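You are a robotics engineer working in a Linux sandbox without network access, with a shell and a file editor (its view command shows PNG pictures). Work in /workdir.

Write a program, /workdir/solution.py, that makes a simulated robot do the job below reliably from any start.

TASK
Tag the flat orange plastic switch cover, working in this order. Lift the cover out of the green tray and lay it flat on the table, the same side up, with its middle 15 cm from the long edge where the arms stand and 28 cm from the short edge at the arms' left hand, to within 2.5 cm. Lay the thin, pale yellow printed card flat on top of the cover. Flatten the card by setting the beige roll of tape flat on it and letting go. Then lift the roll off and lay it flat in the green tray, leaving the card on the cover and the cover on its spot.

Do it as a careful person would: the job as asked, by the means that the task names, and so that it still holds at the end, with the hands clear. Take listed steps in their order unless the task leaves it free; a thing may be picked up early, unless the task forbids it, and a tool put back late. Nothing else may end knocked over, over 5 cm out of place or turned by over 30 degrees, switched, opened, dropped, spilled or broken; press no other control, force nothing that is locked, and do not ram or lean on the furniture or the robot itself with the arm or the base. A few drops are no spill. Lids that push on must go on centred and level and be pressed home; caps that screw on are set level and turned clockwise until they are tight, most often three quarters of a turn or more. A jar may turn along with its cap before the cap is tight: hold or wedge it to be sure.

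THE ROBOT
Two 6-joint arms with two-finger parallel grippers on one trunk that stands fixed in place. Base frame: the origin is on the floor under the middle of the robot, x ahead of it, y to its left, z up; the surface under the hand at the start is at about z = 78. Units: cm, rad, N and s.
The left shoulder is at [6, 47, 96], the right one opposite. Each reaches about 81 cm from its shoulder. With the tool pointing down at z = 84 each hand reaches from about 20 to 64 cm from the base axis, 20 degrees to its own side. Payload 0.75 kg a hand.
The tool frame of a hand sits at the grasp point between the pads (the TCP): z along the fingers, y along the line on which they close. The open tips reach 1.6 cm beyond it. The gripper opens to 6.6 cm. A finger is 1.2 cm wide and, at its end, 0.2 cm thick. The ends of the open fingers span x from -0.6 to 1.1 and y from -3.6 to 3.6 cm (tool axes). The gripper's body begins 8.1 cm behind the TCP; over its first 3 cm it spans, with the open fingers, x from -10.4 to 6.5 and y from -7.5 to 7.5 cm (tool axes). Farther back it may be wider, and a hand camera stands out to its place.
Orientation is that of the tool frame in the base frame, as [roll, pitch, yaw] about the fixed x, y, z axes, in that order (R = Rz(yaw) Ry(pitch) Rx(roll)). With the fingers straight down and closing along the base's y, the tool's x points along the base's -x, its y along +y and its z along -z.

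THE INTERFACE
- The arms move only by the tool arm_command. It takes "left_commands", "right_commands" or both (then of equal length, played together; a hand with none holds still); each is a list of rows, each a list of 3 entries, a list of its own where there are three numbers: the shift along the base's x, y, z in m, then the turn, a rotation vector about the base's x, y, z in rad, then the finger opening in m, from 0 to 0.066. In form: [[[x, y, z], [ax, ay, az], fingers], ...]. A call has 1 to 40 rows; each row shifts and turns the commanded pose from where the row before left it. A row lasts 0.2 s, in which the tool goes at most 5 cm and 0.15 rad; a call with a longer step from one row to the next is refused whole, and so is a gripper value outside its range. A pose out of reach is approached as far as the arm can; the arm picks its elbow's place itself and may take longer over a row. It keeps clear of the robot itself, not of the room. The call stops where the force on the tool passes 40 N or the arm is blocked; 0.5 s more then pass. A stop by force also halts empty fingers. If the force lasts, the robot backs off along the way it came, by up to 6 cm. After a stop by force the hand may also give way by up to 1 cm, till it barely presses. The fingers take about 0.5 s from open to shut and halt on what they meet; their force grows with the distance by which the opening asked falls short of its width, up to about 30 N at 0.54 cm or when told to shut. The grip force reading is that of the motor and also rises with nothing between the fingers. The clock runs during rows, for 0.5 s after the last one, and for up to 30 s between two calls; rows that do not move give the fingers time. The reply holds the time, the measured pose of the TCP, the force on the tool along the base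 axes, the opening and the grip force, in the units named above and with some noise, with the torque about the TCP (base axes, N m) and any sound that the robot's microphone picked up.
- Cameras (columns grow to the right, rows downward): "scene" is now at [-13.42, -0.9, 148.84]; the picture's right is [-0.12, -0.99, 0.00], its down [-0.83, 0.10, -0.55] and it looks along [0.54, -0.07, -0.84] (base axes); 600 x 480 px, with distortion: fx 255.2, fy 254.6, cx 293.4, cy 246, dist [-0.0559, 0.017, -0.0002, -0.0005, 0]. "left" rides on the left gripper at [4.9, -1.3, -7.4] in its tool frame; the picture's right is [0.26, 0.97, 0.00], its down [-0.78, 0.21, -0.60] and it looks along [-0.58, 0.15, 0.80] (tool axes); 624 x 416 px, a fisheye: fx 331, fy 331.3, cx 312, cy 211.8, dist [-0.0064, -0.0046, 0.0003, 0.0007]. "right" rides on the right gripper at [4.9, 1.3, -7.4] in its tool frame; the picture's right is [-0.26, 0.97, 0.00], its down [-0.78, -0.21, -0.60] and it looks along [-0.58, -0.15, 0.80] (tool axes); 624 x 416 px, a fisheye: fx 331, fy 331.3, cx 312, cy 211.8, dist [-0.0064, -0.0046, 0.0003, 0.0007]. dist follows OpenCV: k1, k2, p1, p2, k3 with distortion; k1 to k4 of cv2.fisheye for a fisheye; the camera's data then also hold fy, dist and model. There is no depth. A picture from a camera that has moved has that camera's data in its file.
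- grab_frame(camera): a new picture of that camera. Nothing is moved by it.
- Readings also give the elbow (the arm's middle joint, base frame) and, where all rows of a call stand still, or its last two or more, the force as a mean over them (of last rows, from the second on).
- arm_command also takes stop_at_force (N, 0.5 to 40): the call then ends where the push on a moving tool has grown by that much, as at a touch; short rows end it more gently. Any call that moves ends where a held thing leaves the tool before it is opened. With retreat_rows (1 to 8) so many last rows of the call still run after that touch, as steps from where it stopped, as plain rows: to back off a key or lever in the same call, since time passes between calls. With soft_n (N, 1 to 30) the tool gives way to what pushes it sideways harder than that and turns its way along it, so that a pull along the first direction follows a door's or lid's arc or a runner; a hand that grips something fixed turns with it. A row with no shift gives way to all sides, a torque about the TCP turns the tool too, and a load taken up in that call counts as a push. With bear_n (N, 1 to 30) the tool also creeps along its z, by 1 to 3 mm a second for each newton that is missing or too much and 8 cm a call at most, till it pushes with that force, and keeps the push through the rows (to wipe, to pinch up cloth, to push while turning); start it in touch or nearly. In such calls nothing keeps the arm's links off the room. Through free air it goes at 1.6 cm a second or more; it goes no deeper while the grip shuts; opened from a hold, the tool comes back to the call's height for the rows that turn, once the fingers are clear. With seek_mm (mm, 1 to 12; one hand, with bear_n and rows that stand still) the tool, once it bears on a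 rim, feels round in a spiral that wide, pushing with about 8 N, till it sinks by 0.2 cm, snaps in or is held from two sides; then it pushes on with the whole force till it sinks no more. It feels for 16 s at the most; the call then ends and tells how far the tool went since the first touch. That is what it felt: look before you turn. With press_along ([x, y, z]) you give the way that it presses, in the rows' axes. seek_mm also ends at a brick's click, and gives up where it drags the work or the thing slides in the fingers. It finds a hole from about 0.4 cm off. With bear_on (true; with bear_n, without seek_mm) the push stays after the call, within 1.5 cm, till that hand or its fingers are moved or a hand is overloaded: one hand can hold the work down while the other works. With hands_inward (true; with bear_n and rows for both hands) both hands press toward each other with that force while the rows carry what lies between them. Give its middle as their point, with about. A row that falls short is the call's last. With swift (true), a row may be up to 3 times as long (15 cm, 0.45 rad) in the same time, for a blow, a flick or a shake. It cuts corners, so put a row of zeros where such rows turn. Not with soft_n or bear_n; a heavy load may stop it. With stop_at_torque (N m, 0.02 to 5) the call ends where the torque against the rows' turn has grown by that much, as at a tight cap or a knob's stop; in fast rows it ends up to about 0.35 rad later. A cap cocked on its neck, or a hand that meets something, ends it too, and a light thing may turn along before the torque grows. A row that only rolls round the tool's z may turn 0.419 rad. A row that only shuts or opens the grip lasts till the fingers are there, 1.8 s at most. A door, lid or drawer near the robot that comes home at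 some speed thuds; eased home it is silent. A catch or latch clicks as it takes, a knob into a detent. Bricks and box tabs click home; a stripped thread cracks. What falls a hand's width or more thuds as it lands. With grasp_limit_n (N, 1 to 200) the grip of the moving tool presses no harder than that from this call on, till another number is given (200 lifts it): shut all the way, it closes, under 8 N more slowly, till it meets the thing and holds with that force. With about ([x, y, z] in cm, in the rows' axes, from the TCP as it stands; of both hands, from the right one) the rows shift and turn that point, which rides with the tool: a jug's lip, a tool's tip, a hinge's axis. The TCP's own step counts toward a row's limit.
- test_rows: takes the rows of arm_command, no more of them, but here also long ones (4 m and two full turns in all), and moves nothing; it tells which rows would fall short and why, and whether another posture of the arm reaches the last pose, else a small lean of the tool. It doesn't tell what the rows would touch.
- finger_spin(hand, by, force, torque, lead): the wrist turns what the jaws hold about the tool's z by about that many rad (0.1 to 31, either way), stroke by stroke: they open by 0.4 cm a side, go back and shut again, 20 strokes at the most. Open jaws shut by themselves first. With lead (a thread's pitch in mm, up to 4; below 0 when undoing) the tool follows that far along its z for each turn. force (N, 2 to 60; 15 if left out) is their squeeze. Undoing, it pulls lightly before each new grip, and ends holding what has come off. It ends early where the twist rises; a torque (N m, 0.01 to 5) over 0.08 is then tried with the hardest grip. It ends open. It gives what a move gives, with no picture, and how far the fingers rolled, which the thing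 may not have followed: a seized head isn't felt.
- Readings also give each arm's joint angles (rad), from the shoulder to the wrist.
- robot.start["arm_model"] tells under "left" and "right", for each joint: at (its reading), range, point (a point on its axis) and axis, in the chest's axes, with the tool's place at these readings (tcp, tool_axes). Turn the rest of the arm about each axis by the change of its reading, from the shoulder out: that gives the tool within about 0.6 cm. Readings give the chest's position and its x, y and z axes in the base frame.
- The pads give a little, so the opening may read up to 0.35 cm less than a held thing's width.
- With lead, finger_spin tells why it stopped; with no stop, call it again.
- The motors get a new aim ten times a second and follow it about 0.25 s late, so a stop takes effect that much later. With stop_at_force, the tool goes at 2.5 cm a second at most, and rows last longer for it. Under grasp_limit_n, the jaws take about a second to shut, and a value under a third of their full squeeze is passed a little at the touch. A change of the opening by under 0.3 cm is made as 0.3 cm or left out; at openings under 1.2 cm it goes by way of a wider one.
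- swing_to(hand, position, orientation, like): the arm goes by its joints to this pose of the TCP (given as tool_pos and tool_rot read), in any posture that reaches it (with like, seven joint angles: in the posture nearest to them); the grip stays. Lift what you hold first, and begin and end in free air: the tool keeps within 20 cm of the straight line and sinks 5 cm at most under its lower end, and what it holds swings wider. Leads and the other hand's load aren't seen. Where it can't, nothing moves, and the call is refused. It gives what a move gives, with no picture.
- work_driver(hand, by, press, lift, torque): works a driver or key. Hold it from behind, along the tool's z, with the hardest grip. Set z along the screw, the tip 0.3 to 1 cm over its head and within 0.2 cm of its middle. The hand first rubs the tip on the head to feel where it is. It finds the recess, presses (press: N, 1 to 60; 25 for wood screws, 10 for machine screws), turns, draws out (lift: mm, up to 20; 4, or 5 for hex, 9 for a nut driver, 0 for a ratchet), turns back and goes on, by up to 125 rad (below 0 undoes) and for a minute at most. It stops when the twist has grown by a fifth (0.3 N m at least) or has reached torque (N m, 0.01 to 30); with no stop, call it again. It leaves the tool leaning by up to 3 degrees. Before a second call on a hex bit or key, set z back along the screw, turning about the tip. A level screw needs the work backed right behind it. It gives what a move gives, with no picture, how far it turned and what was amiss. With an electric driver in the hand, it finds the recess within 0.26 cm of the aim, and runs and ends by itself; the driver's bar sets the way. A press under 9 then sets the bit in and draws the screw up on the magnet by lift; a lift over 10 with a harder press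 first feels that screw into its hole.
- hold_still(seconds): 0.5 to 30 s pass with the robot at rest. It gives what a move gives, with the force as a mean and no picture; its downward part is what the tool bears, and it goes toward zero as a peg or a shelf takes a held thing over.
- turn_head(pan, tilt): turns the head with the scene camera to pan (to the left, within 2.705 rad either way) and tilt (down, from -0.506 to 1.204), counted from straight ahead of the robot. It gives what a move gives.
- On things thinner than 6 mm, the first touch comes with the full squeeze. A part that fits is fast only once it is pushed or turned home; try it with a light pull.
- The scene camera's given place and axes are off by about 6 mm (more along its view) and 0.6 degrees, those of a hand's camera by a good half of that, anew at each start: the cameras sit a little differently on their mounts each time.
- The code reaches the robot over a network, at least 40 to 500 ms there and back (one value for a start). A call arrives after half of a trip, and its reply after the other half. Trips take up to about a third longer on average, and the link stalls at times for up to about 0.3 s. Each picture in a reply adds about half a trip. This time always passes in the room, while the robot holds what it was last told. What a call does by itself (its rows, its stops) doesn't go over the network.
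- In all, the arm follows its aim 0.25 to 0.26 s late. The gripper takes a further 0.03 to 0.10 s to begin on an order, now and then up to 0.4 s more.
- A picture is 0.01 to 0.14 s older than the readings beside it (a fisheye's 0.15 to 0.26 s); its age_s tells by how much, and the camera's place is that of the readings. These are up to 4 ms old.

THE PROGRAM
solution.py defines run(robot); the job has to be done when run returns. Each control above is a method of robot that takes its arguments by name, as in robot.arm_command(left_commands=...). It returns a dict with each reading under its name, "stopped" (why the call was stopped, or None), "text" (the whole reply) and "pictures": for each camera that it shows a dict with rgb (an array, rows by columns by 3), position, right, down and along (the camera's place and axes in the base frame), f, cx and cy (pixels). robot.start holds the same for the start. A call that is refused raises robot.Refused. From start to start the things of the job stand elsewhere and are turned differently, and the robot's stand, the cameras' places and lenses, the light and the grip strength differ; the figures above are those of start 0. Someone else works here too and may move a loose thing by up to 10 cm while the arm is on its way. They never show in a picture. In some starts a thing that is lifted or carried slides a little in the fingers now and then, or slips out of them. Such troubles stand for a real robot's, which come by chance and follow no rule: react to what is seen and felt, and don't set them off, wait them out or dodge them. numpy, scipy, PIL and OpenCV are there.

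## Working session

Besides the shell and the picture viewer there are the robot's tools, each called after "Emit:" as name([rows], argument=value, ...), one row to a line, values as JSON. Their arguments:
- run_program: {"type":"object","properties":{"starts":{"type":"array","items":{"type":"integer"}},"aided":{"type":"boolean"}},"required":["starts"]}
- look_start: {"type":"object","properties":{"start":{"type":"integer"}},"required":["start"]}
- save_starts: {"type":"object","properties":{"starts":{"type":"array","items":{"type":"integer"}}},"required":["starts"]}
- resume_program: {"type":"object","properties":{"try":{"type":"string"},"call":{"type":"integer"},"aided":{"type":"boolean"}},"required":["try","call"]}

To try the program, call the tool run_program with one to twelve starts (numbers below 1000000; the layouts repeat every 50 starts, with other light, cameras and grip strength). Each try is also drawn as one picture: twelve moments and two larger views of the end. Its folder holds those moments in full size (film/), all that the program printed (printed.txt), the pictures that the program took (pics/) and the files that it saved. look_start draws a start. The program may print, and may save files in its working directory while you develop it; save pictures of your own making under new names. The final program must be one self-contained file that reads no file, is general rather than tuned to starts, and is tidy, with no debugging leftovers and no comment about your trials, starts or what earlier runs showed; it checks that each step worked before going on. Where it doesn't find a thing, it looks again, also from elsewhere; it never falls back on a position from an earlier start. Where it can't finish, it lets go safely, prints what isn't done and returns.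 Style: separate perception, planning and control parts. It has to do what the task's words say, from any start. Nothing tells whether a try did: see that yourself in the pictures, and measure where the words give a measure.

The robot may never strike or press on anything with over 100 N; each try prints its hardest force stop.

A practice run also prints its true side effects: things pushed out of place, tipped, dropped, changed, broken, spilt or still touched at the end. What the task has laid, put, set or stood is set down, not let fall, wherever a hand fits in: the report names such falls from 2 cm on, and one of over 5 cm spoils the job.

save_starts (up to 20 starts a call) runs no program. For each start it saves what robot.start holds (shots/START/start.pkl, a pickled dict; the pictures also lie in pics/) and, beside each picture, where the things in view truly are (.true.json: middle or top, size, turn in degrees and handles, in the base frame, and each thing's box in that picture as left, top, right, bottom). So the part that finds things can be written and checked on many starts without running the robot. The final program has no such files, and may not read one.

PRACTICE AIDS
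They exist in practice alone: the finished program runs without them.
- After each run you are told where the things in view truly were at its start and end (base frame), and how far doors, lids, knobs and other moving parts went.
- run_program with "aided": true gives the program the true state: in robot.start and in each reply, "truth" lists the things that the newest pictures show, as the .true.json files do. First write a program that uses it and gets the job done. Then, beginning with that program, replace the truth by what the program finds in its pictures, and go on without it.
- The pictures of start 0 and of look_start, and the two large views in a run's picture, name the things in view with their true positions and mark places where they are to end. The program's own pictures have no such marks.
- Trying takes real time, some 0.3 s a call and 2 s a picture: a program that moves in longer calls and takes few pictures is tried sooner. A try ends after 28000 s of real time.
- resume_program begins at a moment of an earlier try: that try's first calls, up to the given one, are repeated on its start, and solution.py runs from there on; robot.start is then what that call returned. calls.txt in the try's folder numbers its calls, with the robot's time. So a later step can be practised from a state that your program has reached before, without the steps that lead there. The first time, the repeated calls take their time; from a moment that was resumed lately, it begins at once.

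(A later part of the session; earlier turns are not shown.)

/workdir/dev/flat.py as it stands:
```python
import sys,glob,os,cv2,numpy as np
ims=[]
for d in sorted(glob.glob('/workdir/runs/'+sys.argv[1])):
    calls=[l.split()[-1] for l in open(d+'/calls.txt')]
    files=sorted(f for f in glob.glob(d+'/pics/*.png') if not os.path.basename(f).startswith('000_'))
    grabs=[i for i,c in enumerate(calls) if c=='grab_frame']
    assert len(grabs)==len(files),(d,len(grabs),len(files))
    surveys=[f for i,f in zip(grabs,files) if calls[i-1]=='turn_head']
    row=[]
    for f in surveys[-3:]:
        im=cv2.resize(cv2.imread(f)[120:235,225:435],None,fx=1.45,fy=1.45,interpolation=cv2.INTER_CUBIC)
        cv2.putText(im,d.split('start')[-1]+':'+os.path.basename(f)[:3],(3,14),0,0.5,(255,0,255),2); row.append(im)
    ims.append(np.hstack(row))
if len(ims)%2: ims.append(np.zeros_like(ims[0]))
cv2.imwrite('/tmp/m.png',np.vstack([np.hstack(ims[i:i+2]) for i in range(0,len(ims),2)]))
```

Emit:
run_program(starts=[40,41,42,43,44,45,46,47,48,49])

```text
start 40: the program ran to its end; ended at 236 s after 133 calls; force stops 0; side effects: none; picture: runs/050_start40/film.png
truly, at the start (base frame, cm): blank switch cover middle [50.0, -34.6, 79.7], turned 0.0 degrees; moulder table top [55.0, -25.0, 78.0], turned 0.0 degrees; head route card middle [56.2, 13.6, 78.0], turned 143.0 degrees; tape roll middle [40.7, 8.7, 80.4], turned -74.0 degrees; moulder good tray top [50.0, -34.6, 78.8], turned 0.0 degrees; moulder good tray middle [50.0, -34.6, 81.0], turned 0.0 degrees
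truly, at the end (base frame, cm): blank switch cover middle [49.6, -1.8, 78.9], turned 30.0 degrees; moulder table top [55.0, -25.0, 78.0], turned 0.0 degrees; head route card middle [49.4, -1.2, 79.8], turned -145.0 degrees; tape roll middle [49.4, -34.4, 81.2], turned 14.0 degrees; moulder good tray top [50.0, -34.6, 78.8], turned 0.0 degrees; measuring jug middle [53.0, -59.6, 85.2], turned 90.0 degrees; moulder good tray middle [50.0, -34.6, 81.0], turned 0.0 degrees
Done.

start 41: the program ran to its end; ended at 399 s after 185 calls; force stops 0; side effects: none; picture: runs/050_start41/film.png
truly, at the start (base frame, cm): blank switch cover middle [57.8, -25.0, 79.7], turned 0.0 degrees; moulder table top [55.0, -20.0, 78.0], turned 0.0 degrees; head route card middle [63.0, 24.9, 78.0], turned -95.0 degrees; tape roll middle [41.0, 19.0, 80.4], turned 33.0 degrees; moulder good tray top [57.8, -25.0, 78.8], turned 0.0 degrees; measuring jug middle [60.8, -50.0, 85.2], turned 90.0 degrees
truly, at the end (base frame, cm): blank switch cover middle [49.6, 3.1, 78.9], turned -133.0 degrees; moulder table top [55.0, -20.0, 78.0], turned 0.0 degrees; head route card middle [50.1, 2.4, 79.8], turned -25.0 degrees; tape roll middle [61.1, -25.6, 81.2], turned -54.0 degrees; moulder good tray top [57.8, -25.0, 78.8], turned 0.0 degrees; measuring jug middle [60.8, -50.0, 85.2], turned 90.0 degrees
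Setback: the right hand doesn't see the cover where it was
Setback: the left arm was stopped: stopped in row 7 (left hand): the held thing left the tool; the commanded pose is now the measured one
Done.

start 42: the program ran to its end; ended at 304 s after 162 calls; force stops 0; side effects: none; picture: runs/050_start42/film.png
truly, at the start (base frame, cm): blank switch cover middle [45.0, -39.8, 79.7], turned 0.0 degrees; moulder table top [50.0, -30.0, 78.0], turned 0.0 degrees; head route card middle [58.9, 10.7, 78.0], turned 159.0 degrees; tape roll middle [36.1, 3.4, 80.4], turned 167.0 degrees; moulder good tray top [45.0, -39.8, 78.8], turned 0.0 degrees; moulder good tray middle [45.0, -39.8, 81.0], turned 0.0 degrees
truly, at the end (base frame, cm): blank switch cover middle [44.9, -6.8, 78.9], turned 46.0 degrees; moulder table top [50.0, -30.0, 78.0], turned 0.0 degrees; head route card middle [45.2, -6.7, 79.8], turned -147.0 degrees; tape roll middle [44.8, -39.8, 81.2], turned 171.0 degrees; moulder good tray top [45.0, -39.8, 78.8], turned 0.0 degrees; measuring jug middle [48.0, -64.8, 85.2], turned 90.0 degrees; moulder good tray middle [45.0, -39.8, 81.0], turned 0.0 degrees
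Setback: the right hand doesn't see the cover where it was
Done.

start 43: the program ran to its end; ended at 221 s after 127 calls; force stops 0; side effects: none; picture: runs/050_start43/film.png
truly, at the start (base frame, cm): blank switch cover middle [45.0, -38.2, 79.7], turned 0.0 degrees; moulder table top [50.0, -30.0, 78.0], turned 0.0 degrees; head route card middle [65.5, 13.8, 78.0], turned -13.0 degrees; tape roll middle [39.7, 5.5, 80.4], turned -109.0 degrees; moulder good tray top [45.0, -38.2, 78.8], turned 0.0 degrees; moulder good tray middle [45.0, -38.2, 81.0], turned 0.0 degrees; measuring jug middle [48.0, -63.2, 85.2], turned 90.0 degrees
truly, at the end (base frame, cm): blank switch cover middle [44.8, -8.4, 78.9], turned 32.0 degrees; moulder table top [50.0, -30.0, 78.0], turned 0.0 degrees; head route card middle [45.2, -8.2, 79.8], turned 20.0 degrees; tape roll middle [45.0, -38.6, 81.2], turned -103.0 degrees; moulder good tray top [45.0, -38.2, 78.8], turned 0.0 degrees; measuring jug middle [48.0, -63.2, 85.2], turned 90.0 degrees; moulder good tray middle [45.0, -38.2, 81.0], turned 0.0 degrees
Done.

start 44: the program ran to its end; ended at 330 s after 164 calls; force stops 0; side effects: none; picture: runs/050_start44/film.png
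truly, at the start (base frame, cm): blank switch cover middle [52.2, -35.0, 79.7], turned 0.0 degrees; moulder table top [50.0, -30.0, 78.0], turned 0.0 degrees; head route card middle [53.8, 12.4, 78.0], turned -159.0 degrees; tape roll middle [35.2, 8.0, 80.4], turned 114.0 degrees; moulder good tray top [52.2, -35.0, 78.8], turned 0.0 degrees; moulder good tray middle [52.2, -35.0, 81.0], turned 0.0 degrees; measuring jug middle [55.2, -60.0, 85.2], turned 90.0 degrees
truly, at the end (base frame, cm): blank switch cover middle [44.8, -7.5, 78.9], turned 58.0 degrees; moulder table top [50.0, -30.0, 78.0], turned 0.0 degrees; head route card middle [45.2, -6.9, 79.8], turned -102.0 degrees; tape roll middle [52.2, -35.1, 81.2], turned 116.0 degrees; moulder good tray top [52.2, -35.0, 78.8], turned 0.0 degrees; measuring jug middle [55.2, -60.0, 85.2], turned 90.0 degrees; moulder good tray middle [52.2, -35.0, 81.0], turned 0.0 degrees
Setback: the right hand doesn't see the cover where it was
Done.

start 45: the program ran to its end; ended at 340 s after 175 calls; force stops 0; side effects: none; picture: runs/050_start45/film.png
truly, at the start (base frame, cm): blank switch cover middle [47.2, -35.0, 79.7], turned 0.0 degrees; moulder table top [55.0, -30.0, 78.0], turned 0.0 degrees; head route card middle [57.5, 8.8, 78.0], turned -80.0 degrees; tape roll middle [40.8, 4.6, 80.4], turned -141.0 degrees; moulder good tray top [47.2, -35.0, 78.8], turned 0.0 degrees; moulder good tray middle [47.2, -35.0, 81.0], turned 0.0 degrees; measuring jug middle [50.2, -60.0, 85.2], turned 90.0 degrees
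truly, at the end (base frame, cm): blank switch cover middle [50.8, -7.2, 78.9], turned 16.0 degrees; moulder table top [55.0, -30.0, 78.0], turned 0.0 degrees; head route card middle [49.9, -7.3, 79.8], turned -3.0 degrees; tape roll middle [47.5, -35.3, 81.2], turned -82.0 degrees; moulder good tray top [47.2, -35.0, 78.8], turned 0.0 degrees; measuring jug middle [50.2, -60.0, 85.2], turned 90.0 degrees; moulder good tray middle [47.2, -35.0, 81.0], turned 0.0 degrees
Setback: the right arm was stopped: stopped in row 2 (right hand): the held thing left the tool; the commanded pose is now the measured one
Setback: the right arm was stopped: stopped in row 5 (right hand): the held thing left the tool; the commanded pose is now the measured one
Done.

start 46: the program ran to its end; ended at 252 s after 137 calls; force stops 0; side effects: none; picture: runs/050_start46/film.png
truly, at the start (base frame, cm): blank switch cover middle [56.3, -25.0, 79.7], turned 0.0 degrees; moulder table top [55.0, -20.0, 78.0], turned 0.0 degrees; head route card middle [71.2, 23.9, 78.0], turned -90.0 degrees; tape roll middle [49.3, 20.3, 80.4], turned 82.0 degrees; moulder good tray top [56.3, -25.0, 78.8], turned 0.0 degrees; measuring jug middle [59.3, -50.0, 85.2], turned 90.0 degrees
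truly, at the end (base frame, cm): blank switch cover middle [49.6, 3.3, 78.9], turned 47.0 degrees; moulder table top [55.0, -20.0, 78.0], turned 0.0 degrees; head route card middle [50.4, 4.1, 79.8], turned -16.0 degrees; tape roll middle [58.2, -25.8, 81.2], turned 10.0 degrees; moulder good tray top [56.3, -25.0, 78.8], turned 0.0 degrees; measuring jug middle [59.3, -50.0, 85.2], turned 90.0 degrees; moulder good tray middle [56.3, -25.0, 81.0], turned 0.0 degrees
Done.

start 47: the program ran to its end; ended at 237 s after 135 calls; force stops 0; side effects: none; picture: runs/050_start47/film.png
truly, at the start (base frame, cm): blank switch cover middle [57.5, -25.0, 79.7], turned 0.0 degrees; moulder table top [55.0, -20.0, 78.0], turned 0.0 degrees; head route card middle [61.1, 20.6, 78.0], turned 24.0 degrees; tape roll middle [40.8, 18.4, 80.4], turned -27.0 degrees; moulder good tray top [57.5, -25.0, 78.8], turned 0.0 degrees; moulder good tray middle [57.5, -25.0, 81.0], turned 0.0 degrees
truly, at the end (base frame, cm): blank switch cover middle [49.3, 2.7, 78.9], turned 30.0 degrees; moulder table top [55.0, -20.0, 78.0], turned 0.0 degrees; head route card middle [50.0, 2.1, 79.8], turned 83.0 degrees; tape roll middle [57.7, -24.7, 81.2], turned -58.0 degrees; moulder good tray top [57.5, -25.0, 78.8], turned 0.0 degrees; measuring jug middle [60.5, -50.0, 85.2], turned 90.0 degrees; moulder good tray middle [57.5, -25.0, 81.0], turned 0.0 degrees
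Done.

start 48: the program ran to its end; ended at 278 s after 164 calls; force stops 0; side effects: none; picture: runs/050_start48/film.png
truly, at the start (base frame, cm): blank switch cover middle [50.0, -21.5, 79.7], turned 0.0 degrees; moulder table top [55.0, -20.0, 78.0], turned 0.0 degrees; head route card middle [67.9, 25.1, 78.0], turned 161.0 degrees; tape roll middle [49.4, 15.0, 80.4], turned 143.0 degrees; moulder good tray top [50.0, -21.5, 78.8], turned 0.0 degrees; moulder good tray middle [50.0, -21.5, 81.0], turned 0.0 degrees; measuring jug middle [53.0, -46.4, 85.2], turned 90.0 degrees
truly, at the end (base frame, cm): blank switch cover middle [49.1, 2.9, 78.9], turned 13.0 degrees; moulder table top [55.0, -20.0, 78.0], turned 0.0 degrees; head route card middle [49.3, 2.6, 79.8], turned -152.0 degrees; tape roll middle [49.5, -21.2, 81.2], turned -168.0 degrees; moulder good tray top [50.0, -21.5, 78.8], turned 0.0 degrees; measuring jug middle [53.0, -46.4, 85.2], turned 90.0 degrees; moulder good tray middle [50.0, -21.5, 81.0], turned 0.0 degrees
Setback: the right hand doesn't see the cover where it was
Setback: the right hand doesn't see the cover where it was
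Done.

start 49: the program ran to its end; ended at 378 s after 206 calls; force stops 0; side effects: none; picture: runs/050_start49/film.png
truly, at the start (base frame, cm): blank switch cover middle [58.3, -30.0, 79.7], turned 0.0 degrees; moulder table top [55.0, -25.0, 78.0], turned 0.0 degrees; head route card middle [68.4, 15.1, 78.0], turned 1.0 degrees; tape roll middle [43.6, 8.4, 80.4], turned -16.0 degrees; moulder good tray top [58.3, -30.0, 78.8], turned 0.0 degrees; moulder good tray middle [58.3, -30.0, 81.0], turned 0.0 degrees
truly, at the end (base frame, cm): blank switch cover middle [50.5, -3.1, 78.9], turned 42.0 degrees; moulder table top [55.0, -25.0, 78.0], turned 0.0 degrees; head route card middle [49.2, -3.5, 79.8], turned 48.0 degrees; tape roll middle [58.3, -29.8, 81.2], turned -64.0 degrees; moulder good tray top [58.3, -30.0, 78.8], turned 0.0 degrees; measuring jug middle [61.3, -55.0, 85.2], turned 90.0 degrees; moulder good tray middle [58.3, -30.0, 81.0], turned 0.0 degrees
Setback: the card isn't under the left hand's fingers
Setback: the left arm was stopped: stopped in row 5 (left hand): the held thing left the tool; the commanded pose is now the measured one
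Done.
```

```bash
cd /workdir && ls runs | tail -15 && cmp solution.py dev/final_v2.py && echo same && wc -l solution.py && python3 dev/flat.py '050*' && ls -la /tmp/m.png
```

```text
049_start84
049_start85
049_start86
049_start87
049_start89
050_start40
050_start41
050_start42
050_start43
050_start44
050_start45
050_start46
050_start47
050_start48
050_start49
same
2134 solution.py
-rw-r--r-- 1 agent agent 1909540 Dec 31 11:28 /tmp/m.png
```

View /tmp/m.png

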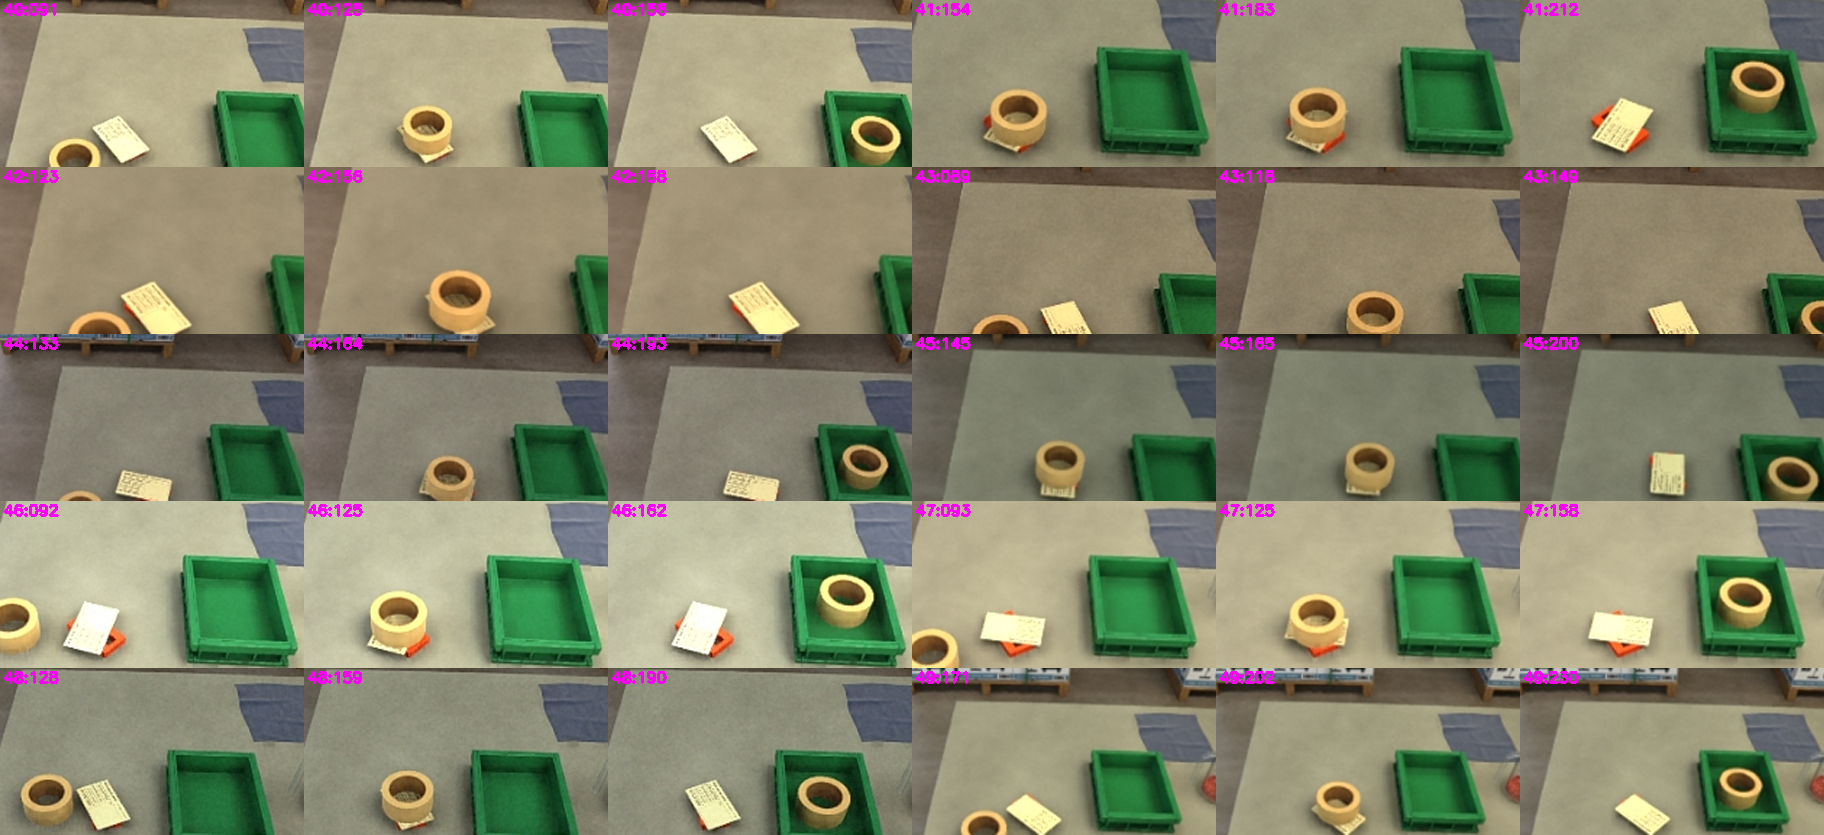

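```bash
cd /workdir && for s in 41 45 49; do echo "=== $s"; cat runs/050_start$s/printed.txt; ls runs/050_start$s; done
```

```text
=== 41
Setback: the right hand doesn't see the cover where it was
Setback: the left arm was stopped: stopped in row 7 (left hand): the held thing left the tool; the commanded pose is now the measured one
Done.
calls.txt
film
film.png
pics
printed.txt
solution.py
=== 45
Setback: the right arm was stopped: stopped in row 2 (right hand): the held thing left the tool; the commanded pose is now the measured one
Setback: the right arm was stopped: stopped in row 5 (right hand): the held thing left the tool; the commanded pose is now the measured one
Done.
calls.txt
film
film.png
pics
printed.txt
solution.py
=== 49
Setback: the card isn't under the left hand's fingers
Setback: the left arm was stopped: stopped in row 5 (left hand): the held thing left the tool; the commanded pose is now the measured one
Done.
calls.txt
film
film.png
pics
printed.txt
solution.py
```

View /workdir/runs/050_start41/film.png

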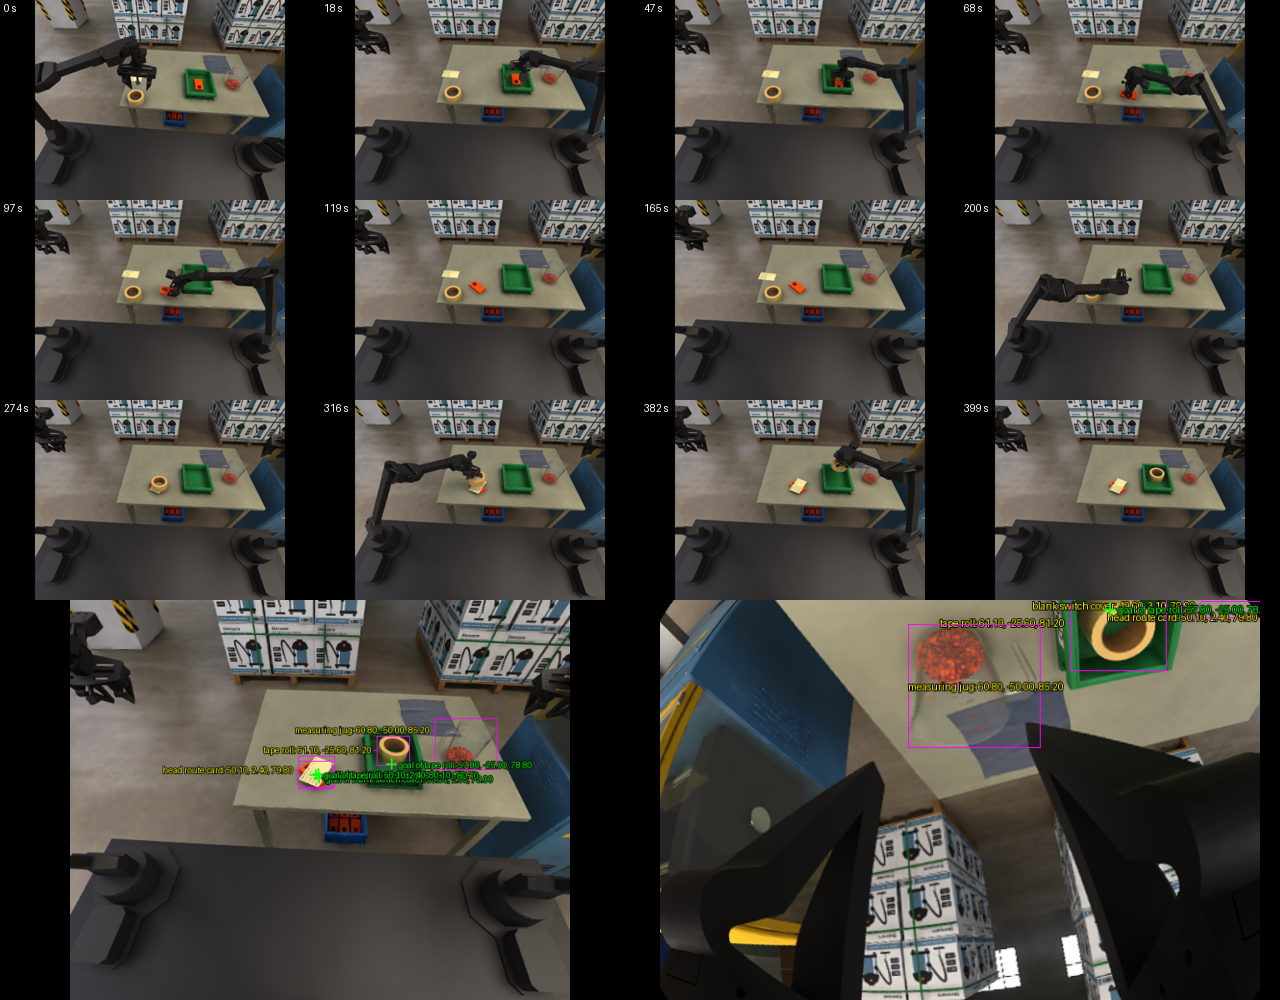

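View /workdir/runs/050_start45/film.png

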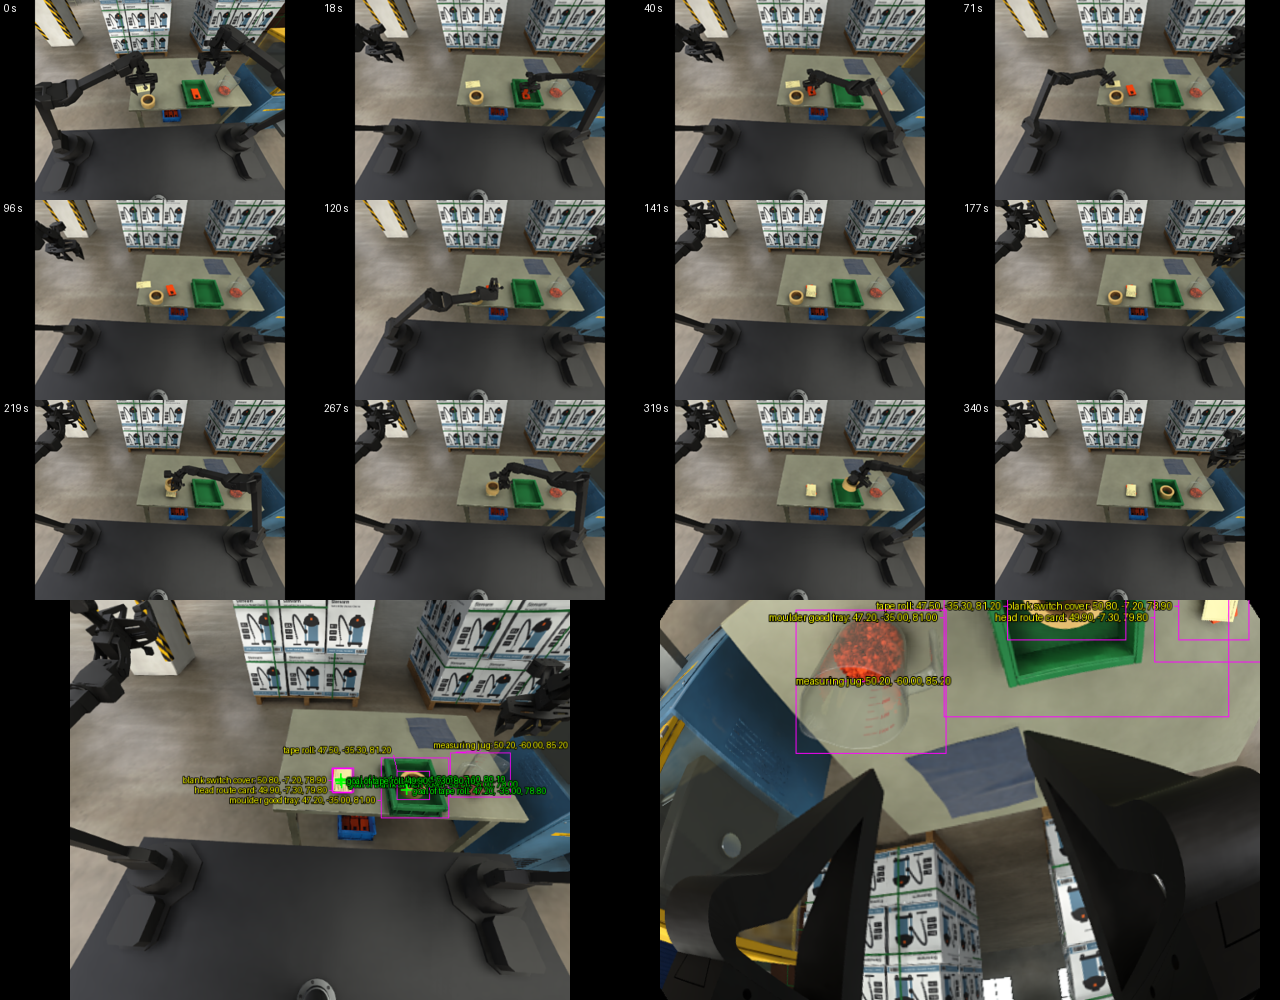

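View /workdir/runs/050_start49/film.png

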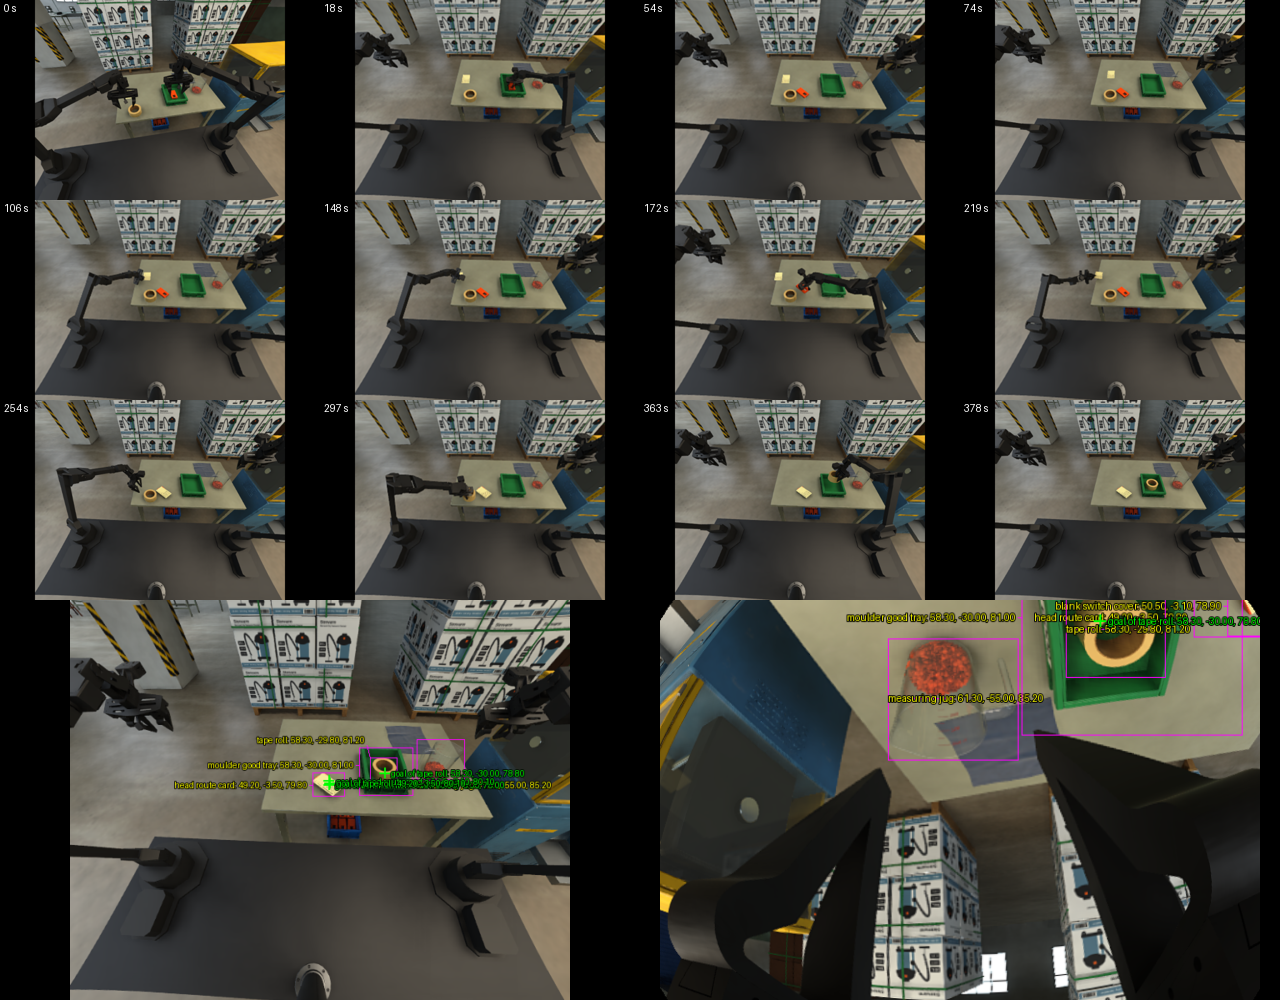

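```bash
cd /workdir && cat dev/flat.py; for s in 41 45 49; do echo "=== $s"; grep -n -i "left the tool\|thud" runs/050_start$s/calls.txt | cut -c1-260; wc -l runs/050_start$s/calls.txt; ls runs/050_start$s/pics | grep png | tr '\n' ' '; echo; done; head -5 runs/050_start41/calls.txt | cut -c1-300
```

```text
import sys,glob,os,cv2,numpy as np
ims=[]
for d in sorted(glob.glob('/workdir/runs/'+sys.argv[1])):
    calls=[l.split()[-1] for l in open(d+'/calls.txt')]
    files=sorted(f for f in glob.glob(d+'/pics/*.png') if not os.path.basename(f).startswith('000_'))
    grabs=[i for i,c in enumerate(calls) if c=='grab_frame']
    assert len(grabs)==len(files),(d,len(grabs),len(files))
    surveys=[f for i,f in zip(grabs,files) if calls[i-1]=='turn_head']
    row=[]
    for f in surveys[-3:]:
        im=cv2.resize(cv2.imread(f)[120:235,225:435],None,fx=1.45,fy=1.45,interpolation=cv2.INTER_CUBIC)
        cv2.putText(im,d.split('start')[-1]+':'+os.path.basename(f)[:3],(3,14),0,0.5,(255,0,255),2); row.append(im)
    ims.append(np.hstack(row))
if len(ims)%2: ims.append(np.zeros_like(ims[0]))
cv2.imwrite('/tmp/m.png',np.vstack([np.hstack(ims[i:i+2]) for i in range(0,len(ims),2)]))
=== 41
185 runs/050_start41/calls.txt
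000_left.png 000_right.png 000_scene.png 005_scene.png 009_right.png 010_scene.png 014_right.png 020_scene.png 024_right.png 025_scene.png 028_right.png 033_right.png 036_right.png 038_right.png 041_right.png 042_scene.png 052_scene.png 056_right.png 057_scene.png 061_right.png 067_right.png 069_right.png 070_scene.png 080_scene.png 084_left.png 085_scene.png 091_left.png 097_left.png 102_scene.png 108_left.png 109_scene.png 111_left.png 118_scene.png 119_left.png 129_scene.png 134_left.png 135_scene.png 140_left.png 145_left.png 147_left.png 154_scene.png 157_left.png 158_scene.png 162_left.png 166_left.png 169_left.png 171_left.png 172_scene.png 173_scene.png 183_scene.png 186_right.png 187_scene.png 190_right.png 194_right.png 196_right.png 199_right.png 201_right.png 203_right.png 204_scene.png 212_scene.png 
=== 45
175 runs/050_start45/calls.txt
000_left.png 000_right.png 000_scene.png 005_scene.png 008_right.png 009_scene.png 012_right.png 017_right.png 019_right.png 022_right.png 024_right.png 025_scene.png 038_scene.png 042_left.png 043_scene.png 049_left.png 055_left.png 060_scene.png 067_left.png 068_scene.png 070_left.png 078_scene.png 079_left.png 091_scene.png 094_right.png 095_scene.png 100_right.png 106_right.png 113_scene.png 116_right.png 117_scene.png 120_right.png 125_right.png 127_right.png 130_right.png 132_right.png 133_scene.png 134_scene.png 145_scene.png 148_right.png 149_scene.png 154_right.png 158_right.png 165_scene.png 168_right.png 169_scene.png 174_right.png 177_right.png 183_right.png 185_right.png 187_right.png 190_right.png 191_scene.png 200_scene.png 
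=== 49
206 runs/050_start49/calls.txt
000_left.png 000_right.png 000_scene.png 005_scene.png 008_right.png 009_scene.png 012_right.png 017_right.png 019_right.png 022_right.png 024_right.png 025_scene.png 035_scene.png 039_left.png 040_scene.png 046_left.png 051_scene.png 055_left.png 056_scene.png 062_left.png 068_left.png 073_scene.png 077_left.png 078_scene.png 084_left.png 090_left.png 095_scene.png 098_right.png 099_scene.png 103_right.png 105_right.png 110_right.png 112_right.png 113_scene.png 123_scene.png 129_left.png 130_scene.png 132_left.png 141_scene.png 142_left.png 152_scene.png 157_left.png 158_scene.png 162_left.png 171_scene.png 174_left.png 175_scene.png 179_left.png 182_left.png 188_left.png 190_left.png 192_left.png 193_scene.png 194_scene.png 202_scene.png 205_right.png 206_scene.png 209_right.png 214_right.png 216_right.png 219_right.png 221_right.png 222_scene.png 230_scene.png 
1 3.3 s arm_command
2 5.9 s arm_command
3 7.3 s turn_head
4 7.8 s grab_frame
5 10.6 s arm_command
```

```bash
cd /workdir && cat > dev/allsurveys.py <<'E'
import sys,glob,os,cv2,numpy as np
rows=[]
for s in sys.argv[1:]:
    d='/workdir/runs/050_start'+s
    calls=[l.split()[-1] for l in open(d+'/calls.txt')]
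    files=sorted(f for f in glob.glob(d+'/pics/*.png') if not os.path.basename(f).startswith('000_'))
    grabs=[i for i,c in enumerate(calls) if c=='grab_frame']
    surveys=[f for i,f in zip(grabs,files) if calls[i-1]=='turn_head']
    row=[]
    for f in surveys:
        im=cv2.resize(cv2.imread(f)[130:270,200:460],None,fx=1.35,fy=1.35,interpolation=cv2.INTER_CUBIC)
        cv2.putText(im,s+':'+os.path.basename(f)[:3],(3,14),0,0.5,(255,0,255),2); row.append(im)
    while len(row)%5: row.append(np.zeros_like(row[0]))
    for i in range(0,len(row),5): rows.append(np.hstack(row[i:i+5]))
cv2.imwrite('/tmp/m2.png',np.vstack(rows))
E
python3 dev/allsurveys.py 41 45 49 && cp /tmp/m2.png /tmp/m2a.png && python3 dev/allsurveys.py 42 44 48 && cp /tmp/m2.png /tmp/m2b.png; for s in 40 42 43 44 46 47 48; do echo "== $s"; cat runs/050_start$s/printed.txt; done
```

```text
== 40
Done.
== 42
Setback: the right hand doesn't see the cover where it was
Done.
== 43
Done.
== 44
Setback: the right hand doesn't see the cover where it was
Done.
== 46
Done.
== 47
Done.
== 48
Setback: the right hand doesn't see the cover where it was
Setback: the right hand doesn't see the cover where it was
Done.
```

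View /tmp/m2a.png

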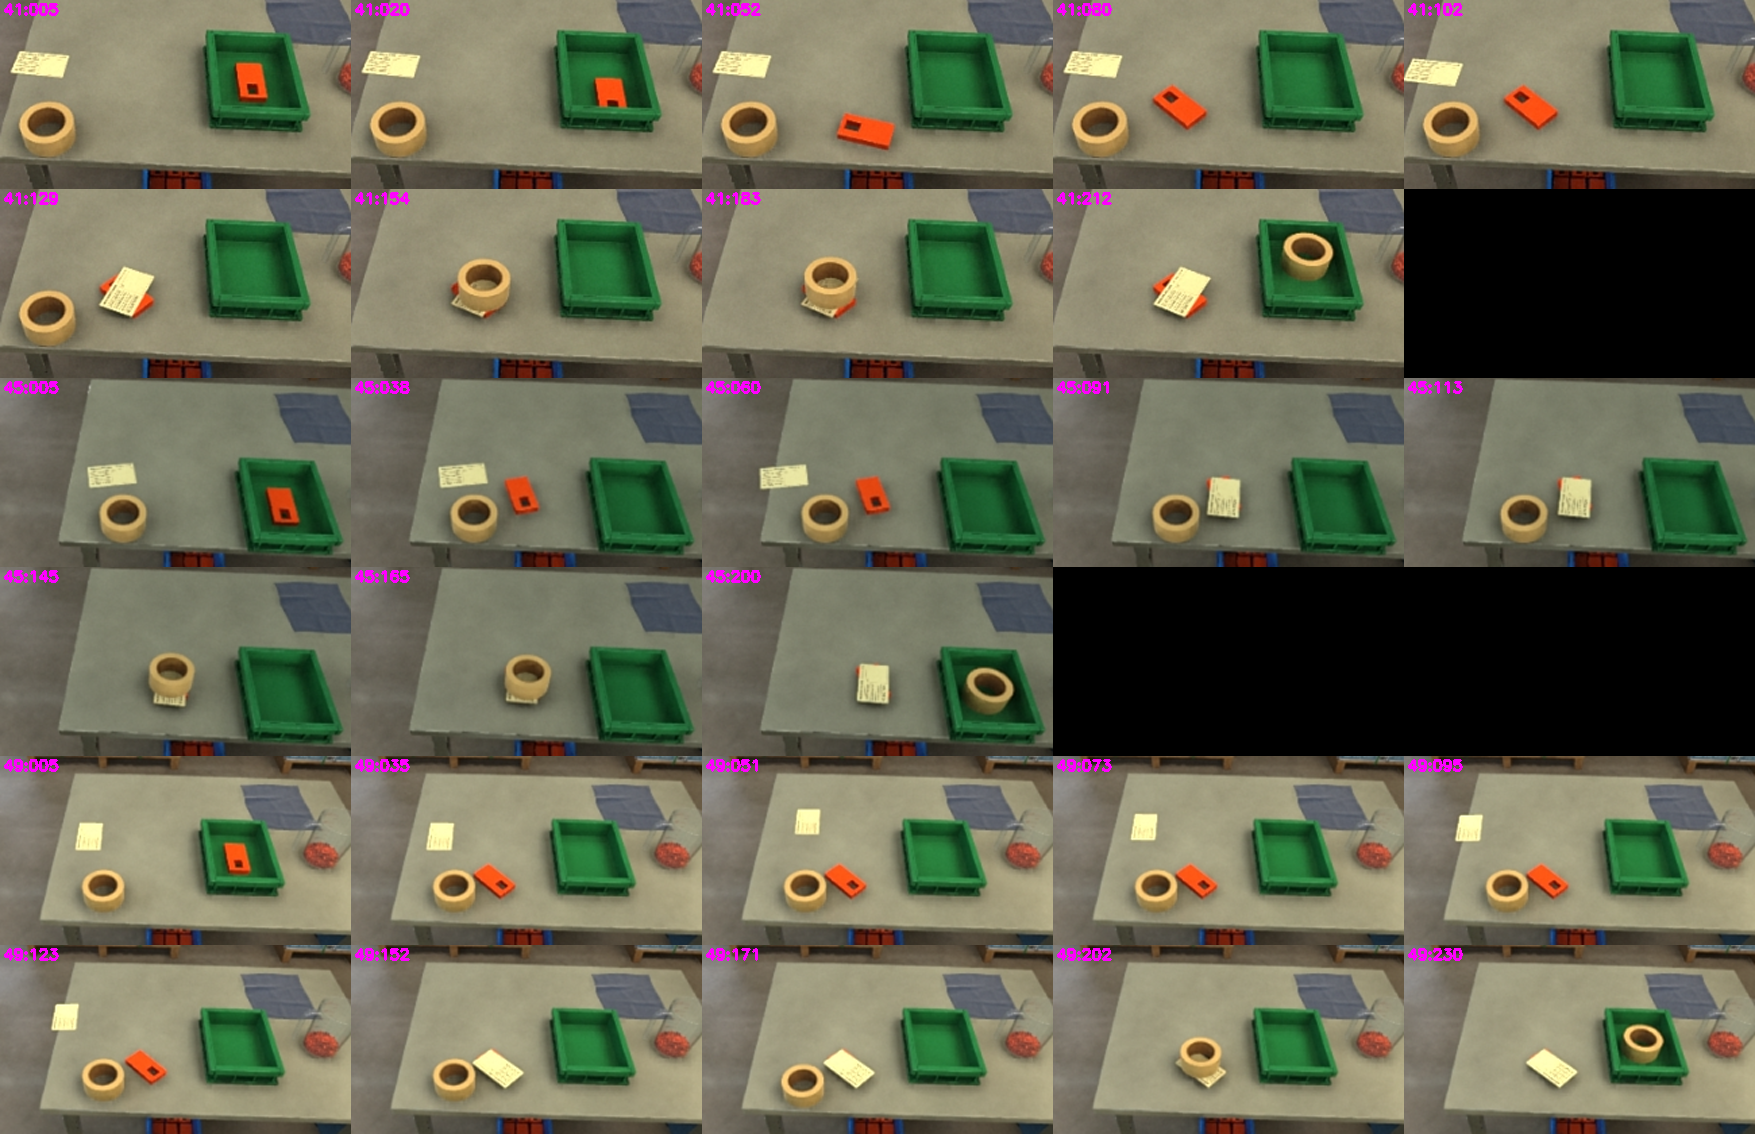

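View /tmp/m2b.png

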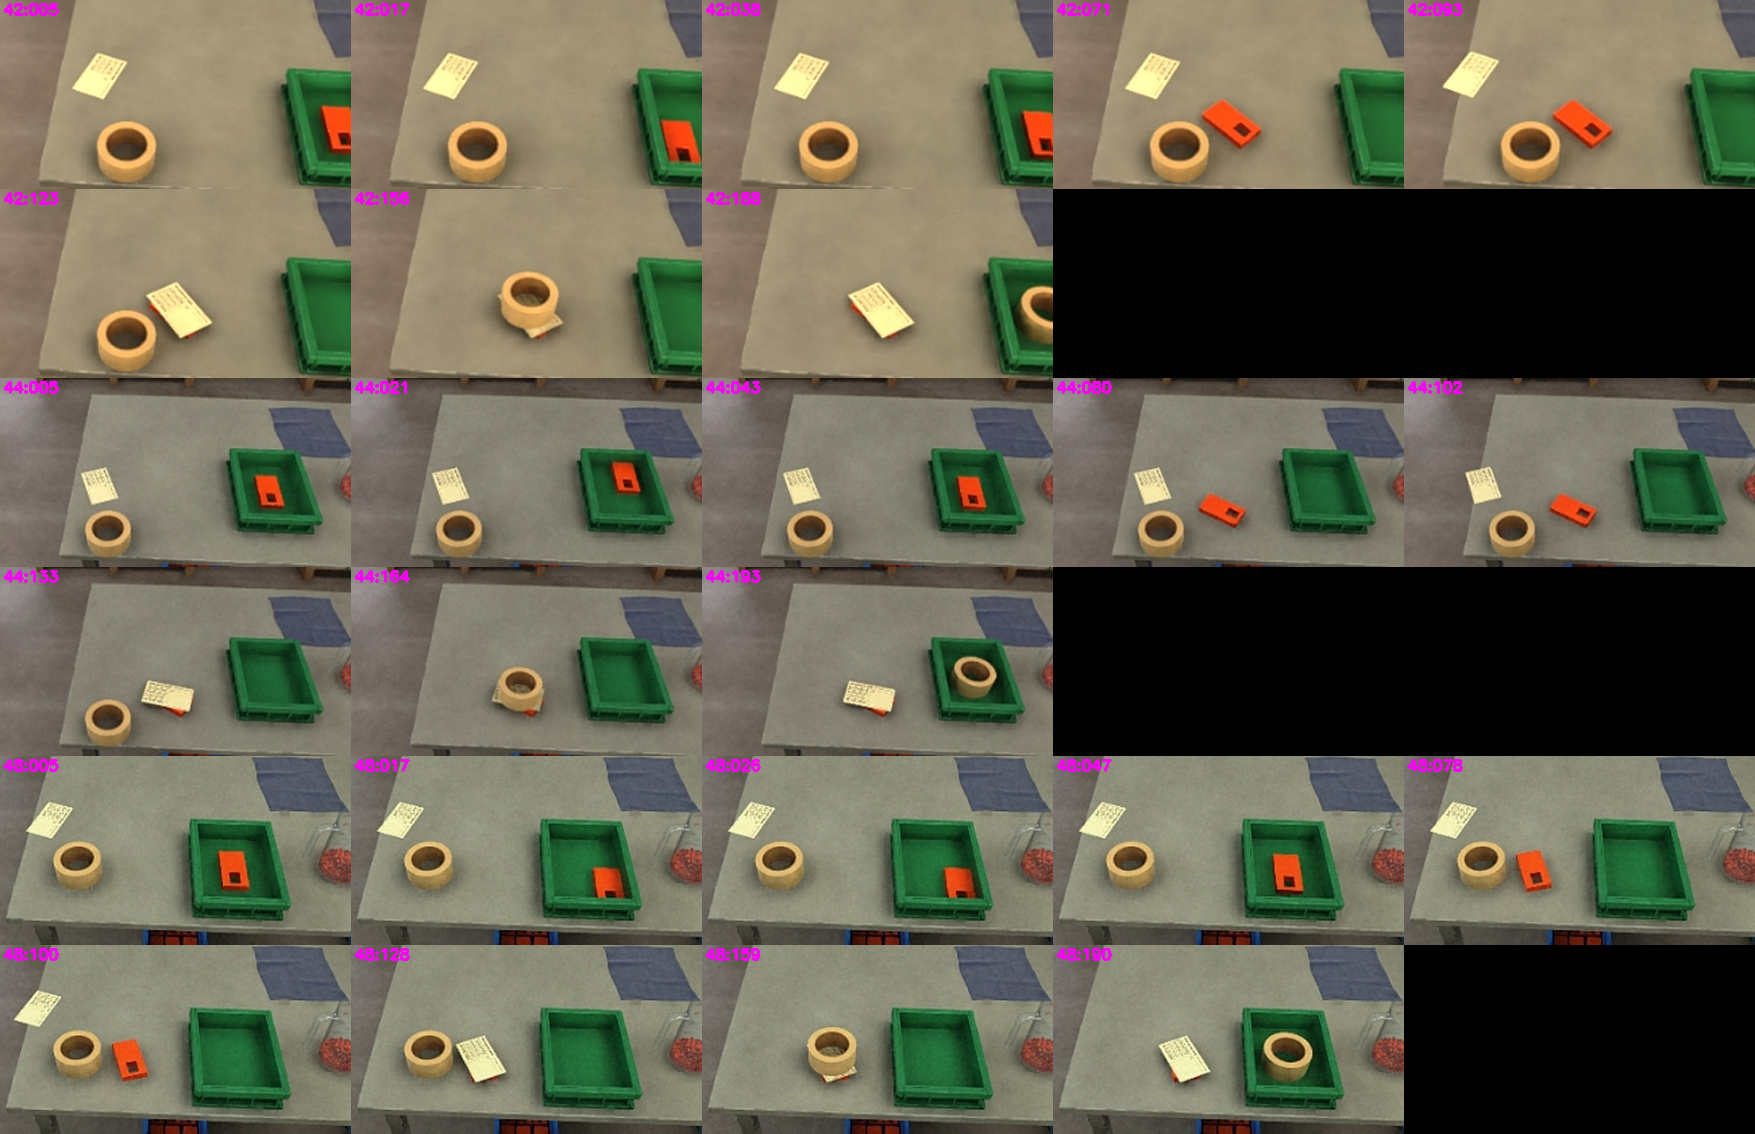

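```bash
cd /workdir && python3 - <<'E'
import cv2,numpy as np
d='runs/050_start41/pics/'
names=['028_right','033_right','036_right','038_right','041_right','042_scene','052_scene','056_right','145_left','147_left','154_scene','157_left']
ims=[]
for n in names:
    im=cv2.imread(d+n+'.png')
    if 'scene' in n: im=im[120:293,200:460]
    im=cv2.resize(im,(468,312)); cv2.putText(im,n,(4,18),0,0.6,(255,0,255),2); ims.append(im)
cv2.imwrite('/tmp/m3.png',np.vstack([np.hstack(ims[i:i+4]) for i in range(0,12,4)]))
E
grep -n "^def \|^class \|    def " solution.py | sed -n 1,260p | awk -F'def ' '{print $1 $2}' | cut -c1-90 | tail -70
```

```text
1457:class SupportGone(Setback):
1461:class Arm:
1464:    __init__(self, robot, side):
1474:    reading(self):
1479:    pose(self):
1483:    joints(self):
1487:    wrist(self):
1491:    width(self):
1494:    apparent(self, pose):
1497:    view(self, load=None):
1508:    send(self, rows, **options):
1518:    rest(self, rows=1):
1521:    grip(self, opening, force=FULL_GRIP):
1525:    follow(self, path, speed=2.0, openings=None, **options):
1549:    glide(self, *poses, speed=2.0, openings=None):
1562:    settle(self, goal, tolerance=0.3, across=0.3, speed=2.0):
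1576:    rise(self, height):
1582:    swing(self, joints, around):
1585:    park(self, around):
1590:    bend_wrist(self, wrist, around):
1606:    swing_to(self, pose, around, wrist=WRIST_DOWN):
1616:    touch_down(self):
1625:    rub(self, shift):
1653:class Load:
1660:    points(self):
1664:    depth(self):
1669:class Handler:
1672:    __init__(self, robot):
1683:    disagreement(self):
1687:    around(self, **choice):
1692:    park(self, but=None):
1698:    survey(self):
1709:    glance(self):
1719:    displacement(self, shape):
1727:    check_unmoved(self, shape):
1735:    hand_view(self, shape):
1747:    look(self, shape, doubt):
1762:    approach(self, side, pose, shape, wrist=WRIST_DOWN):
1775:    holds(self):
1780:    check_hold(self):
1784:    pick(self, shape, grip):
1788:        grasp(back=0.0):
1810:    inspect_load(self):
1817:    carry(self, goal):
1835:    put(self, place, grip):
1839:        goal():
1859:    bring(self, shape, position, yaw=None):
1876:    clear_roll(self):
1882:    flatten_card(self):
1885:    stow_roll(self):
1888:    lay_cover(self):
1906:    approach_stroke(self, shape, choice):
1912:    slide(self, shape, plan):
1932:    withdraw_cover(self):
1935:    shift_stack(self):
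1938:    nudge_card(self):
1955:    take_card(self, pinch):
1961:        replanned():
1980:    forget_hand_sight(self):
1985:    carry_card(self, goal):
1992:    return_card(self):
2002:    lay_card(self):
2006:        planned(*azimuths):
2029:    move_card(self):
2040:    let_go(self):
2062:class Job:
2065:    __init__(self, robot):
2071:    next_action(self, scene):
2099:    advance(self):
2116:run(robot):
```

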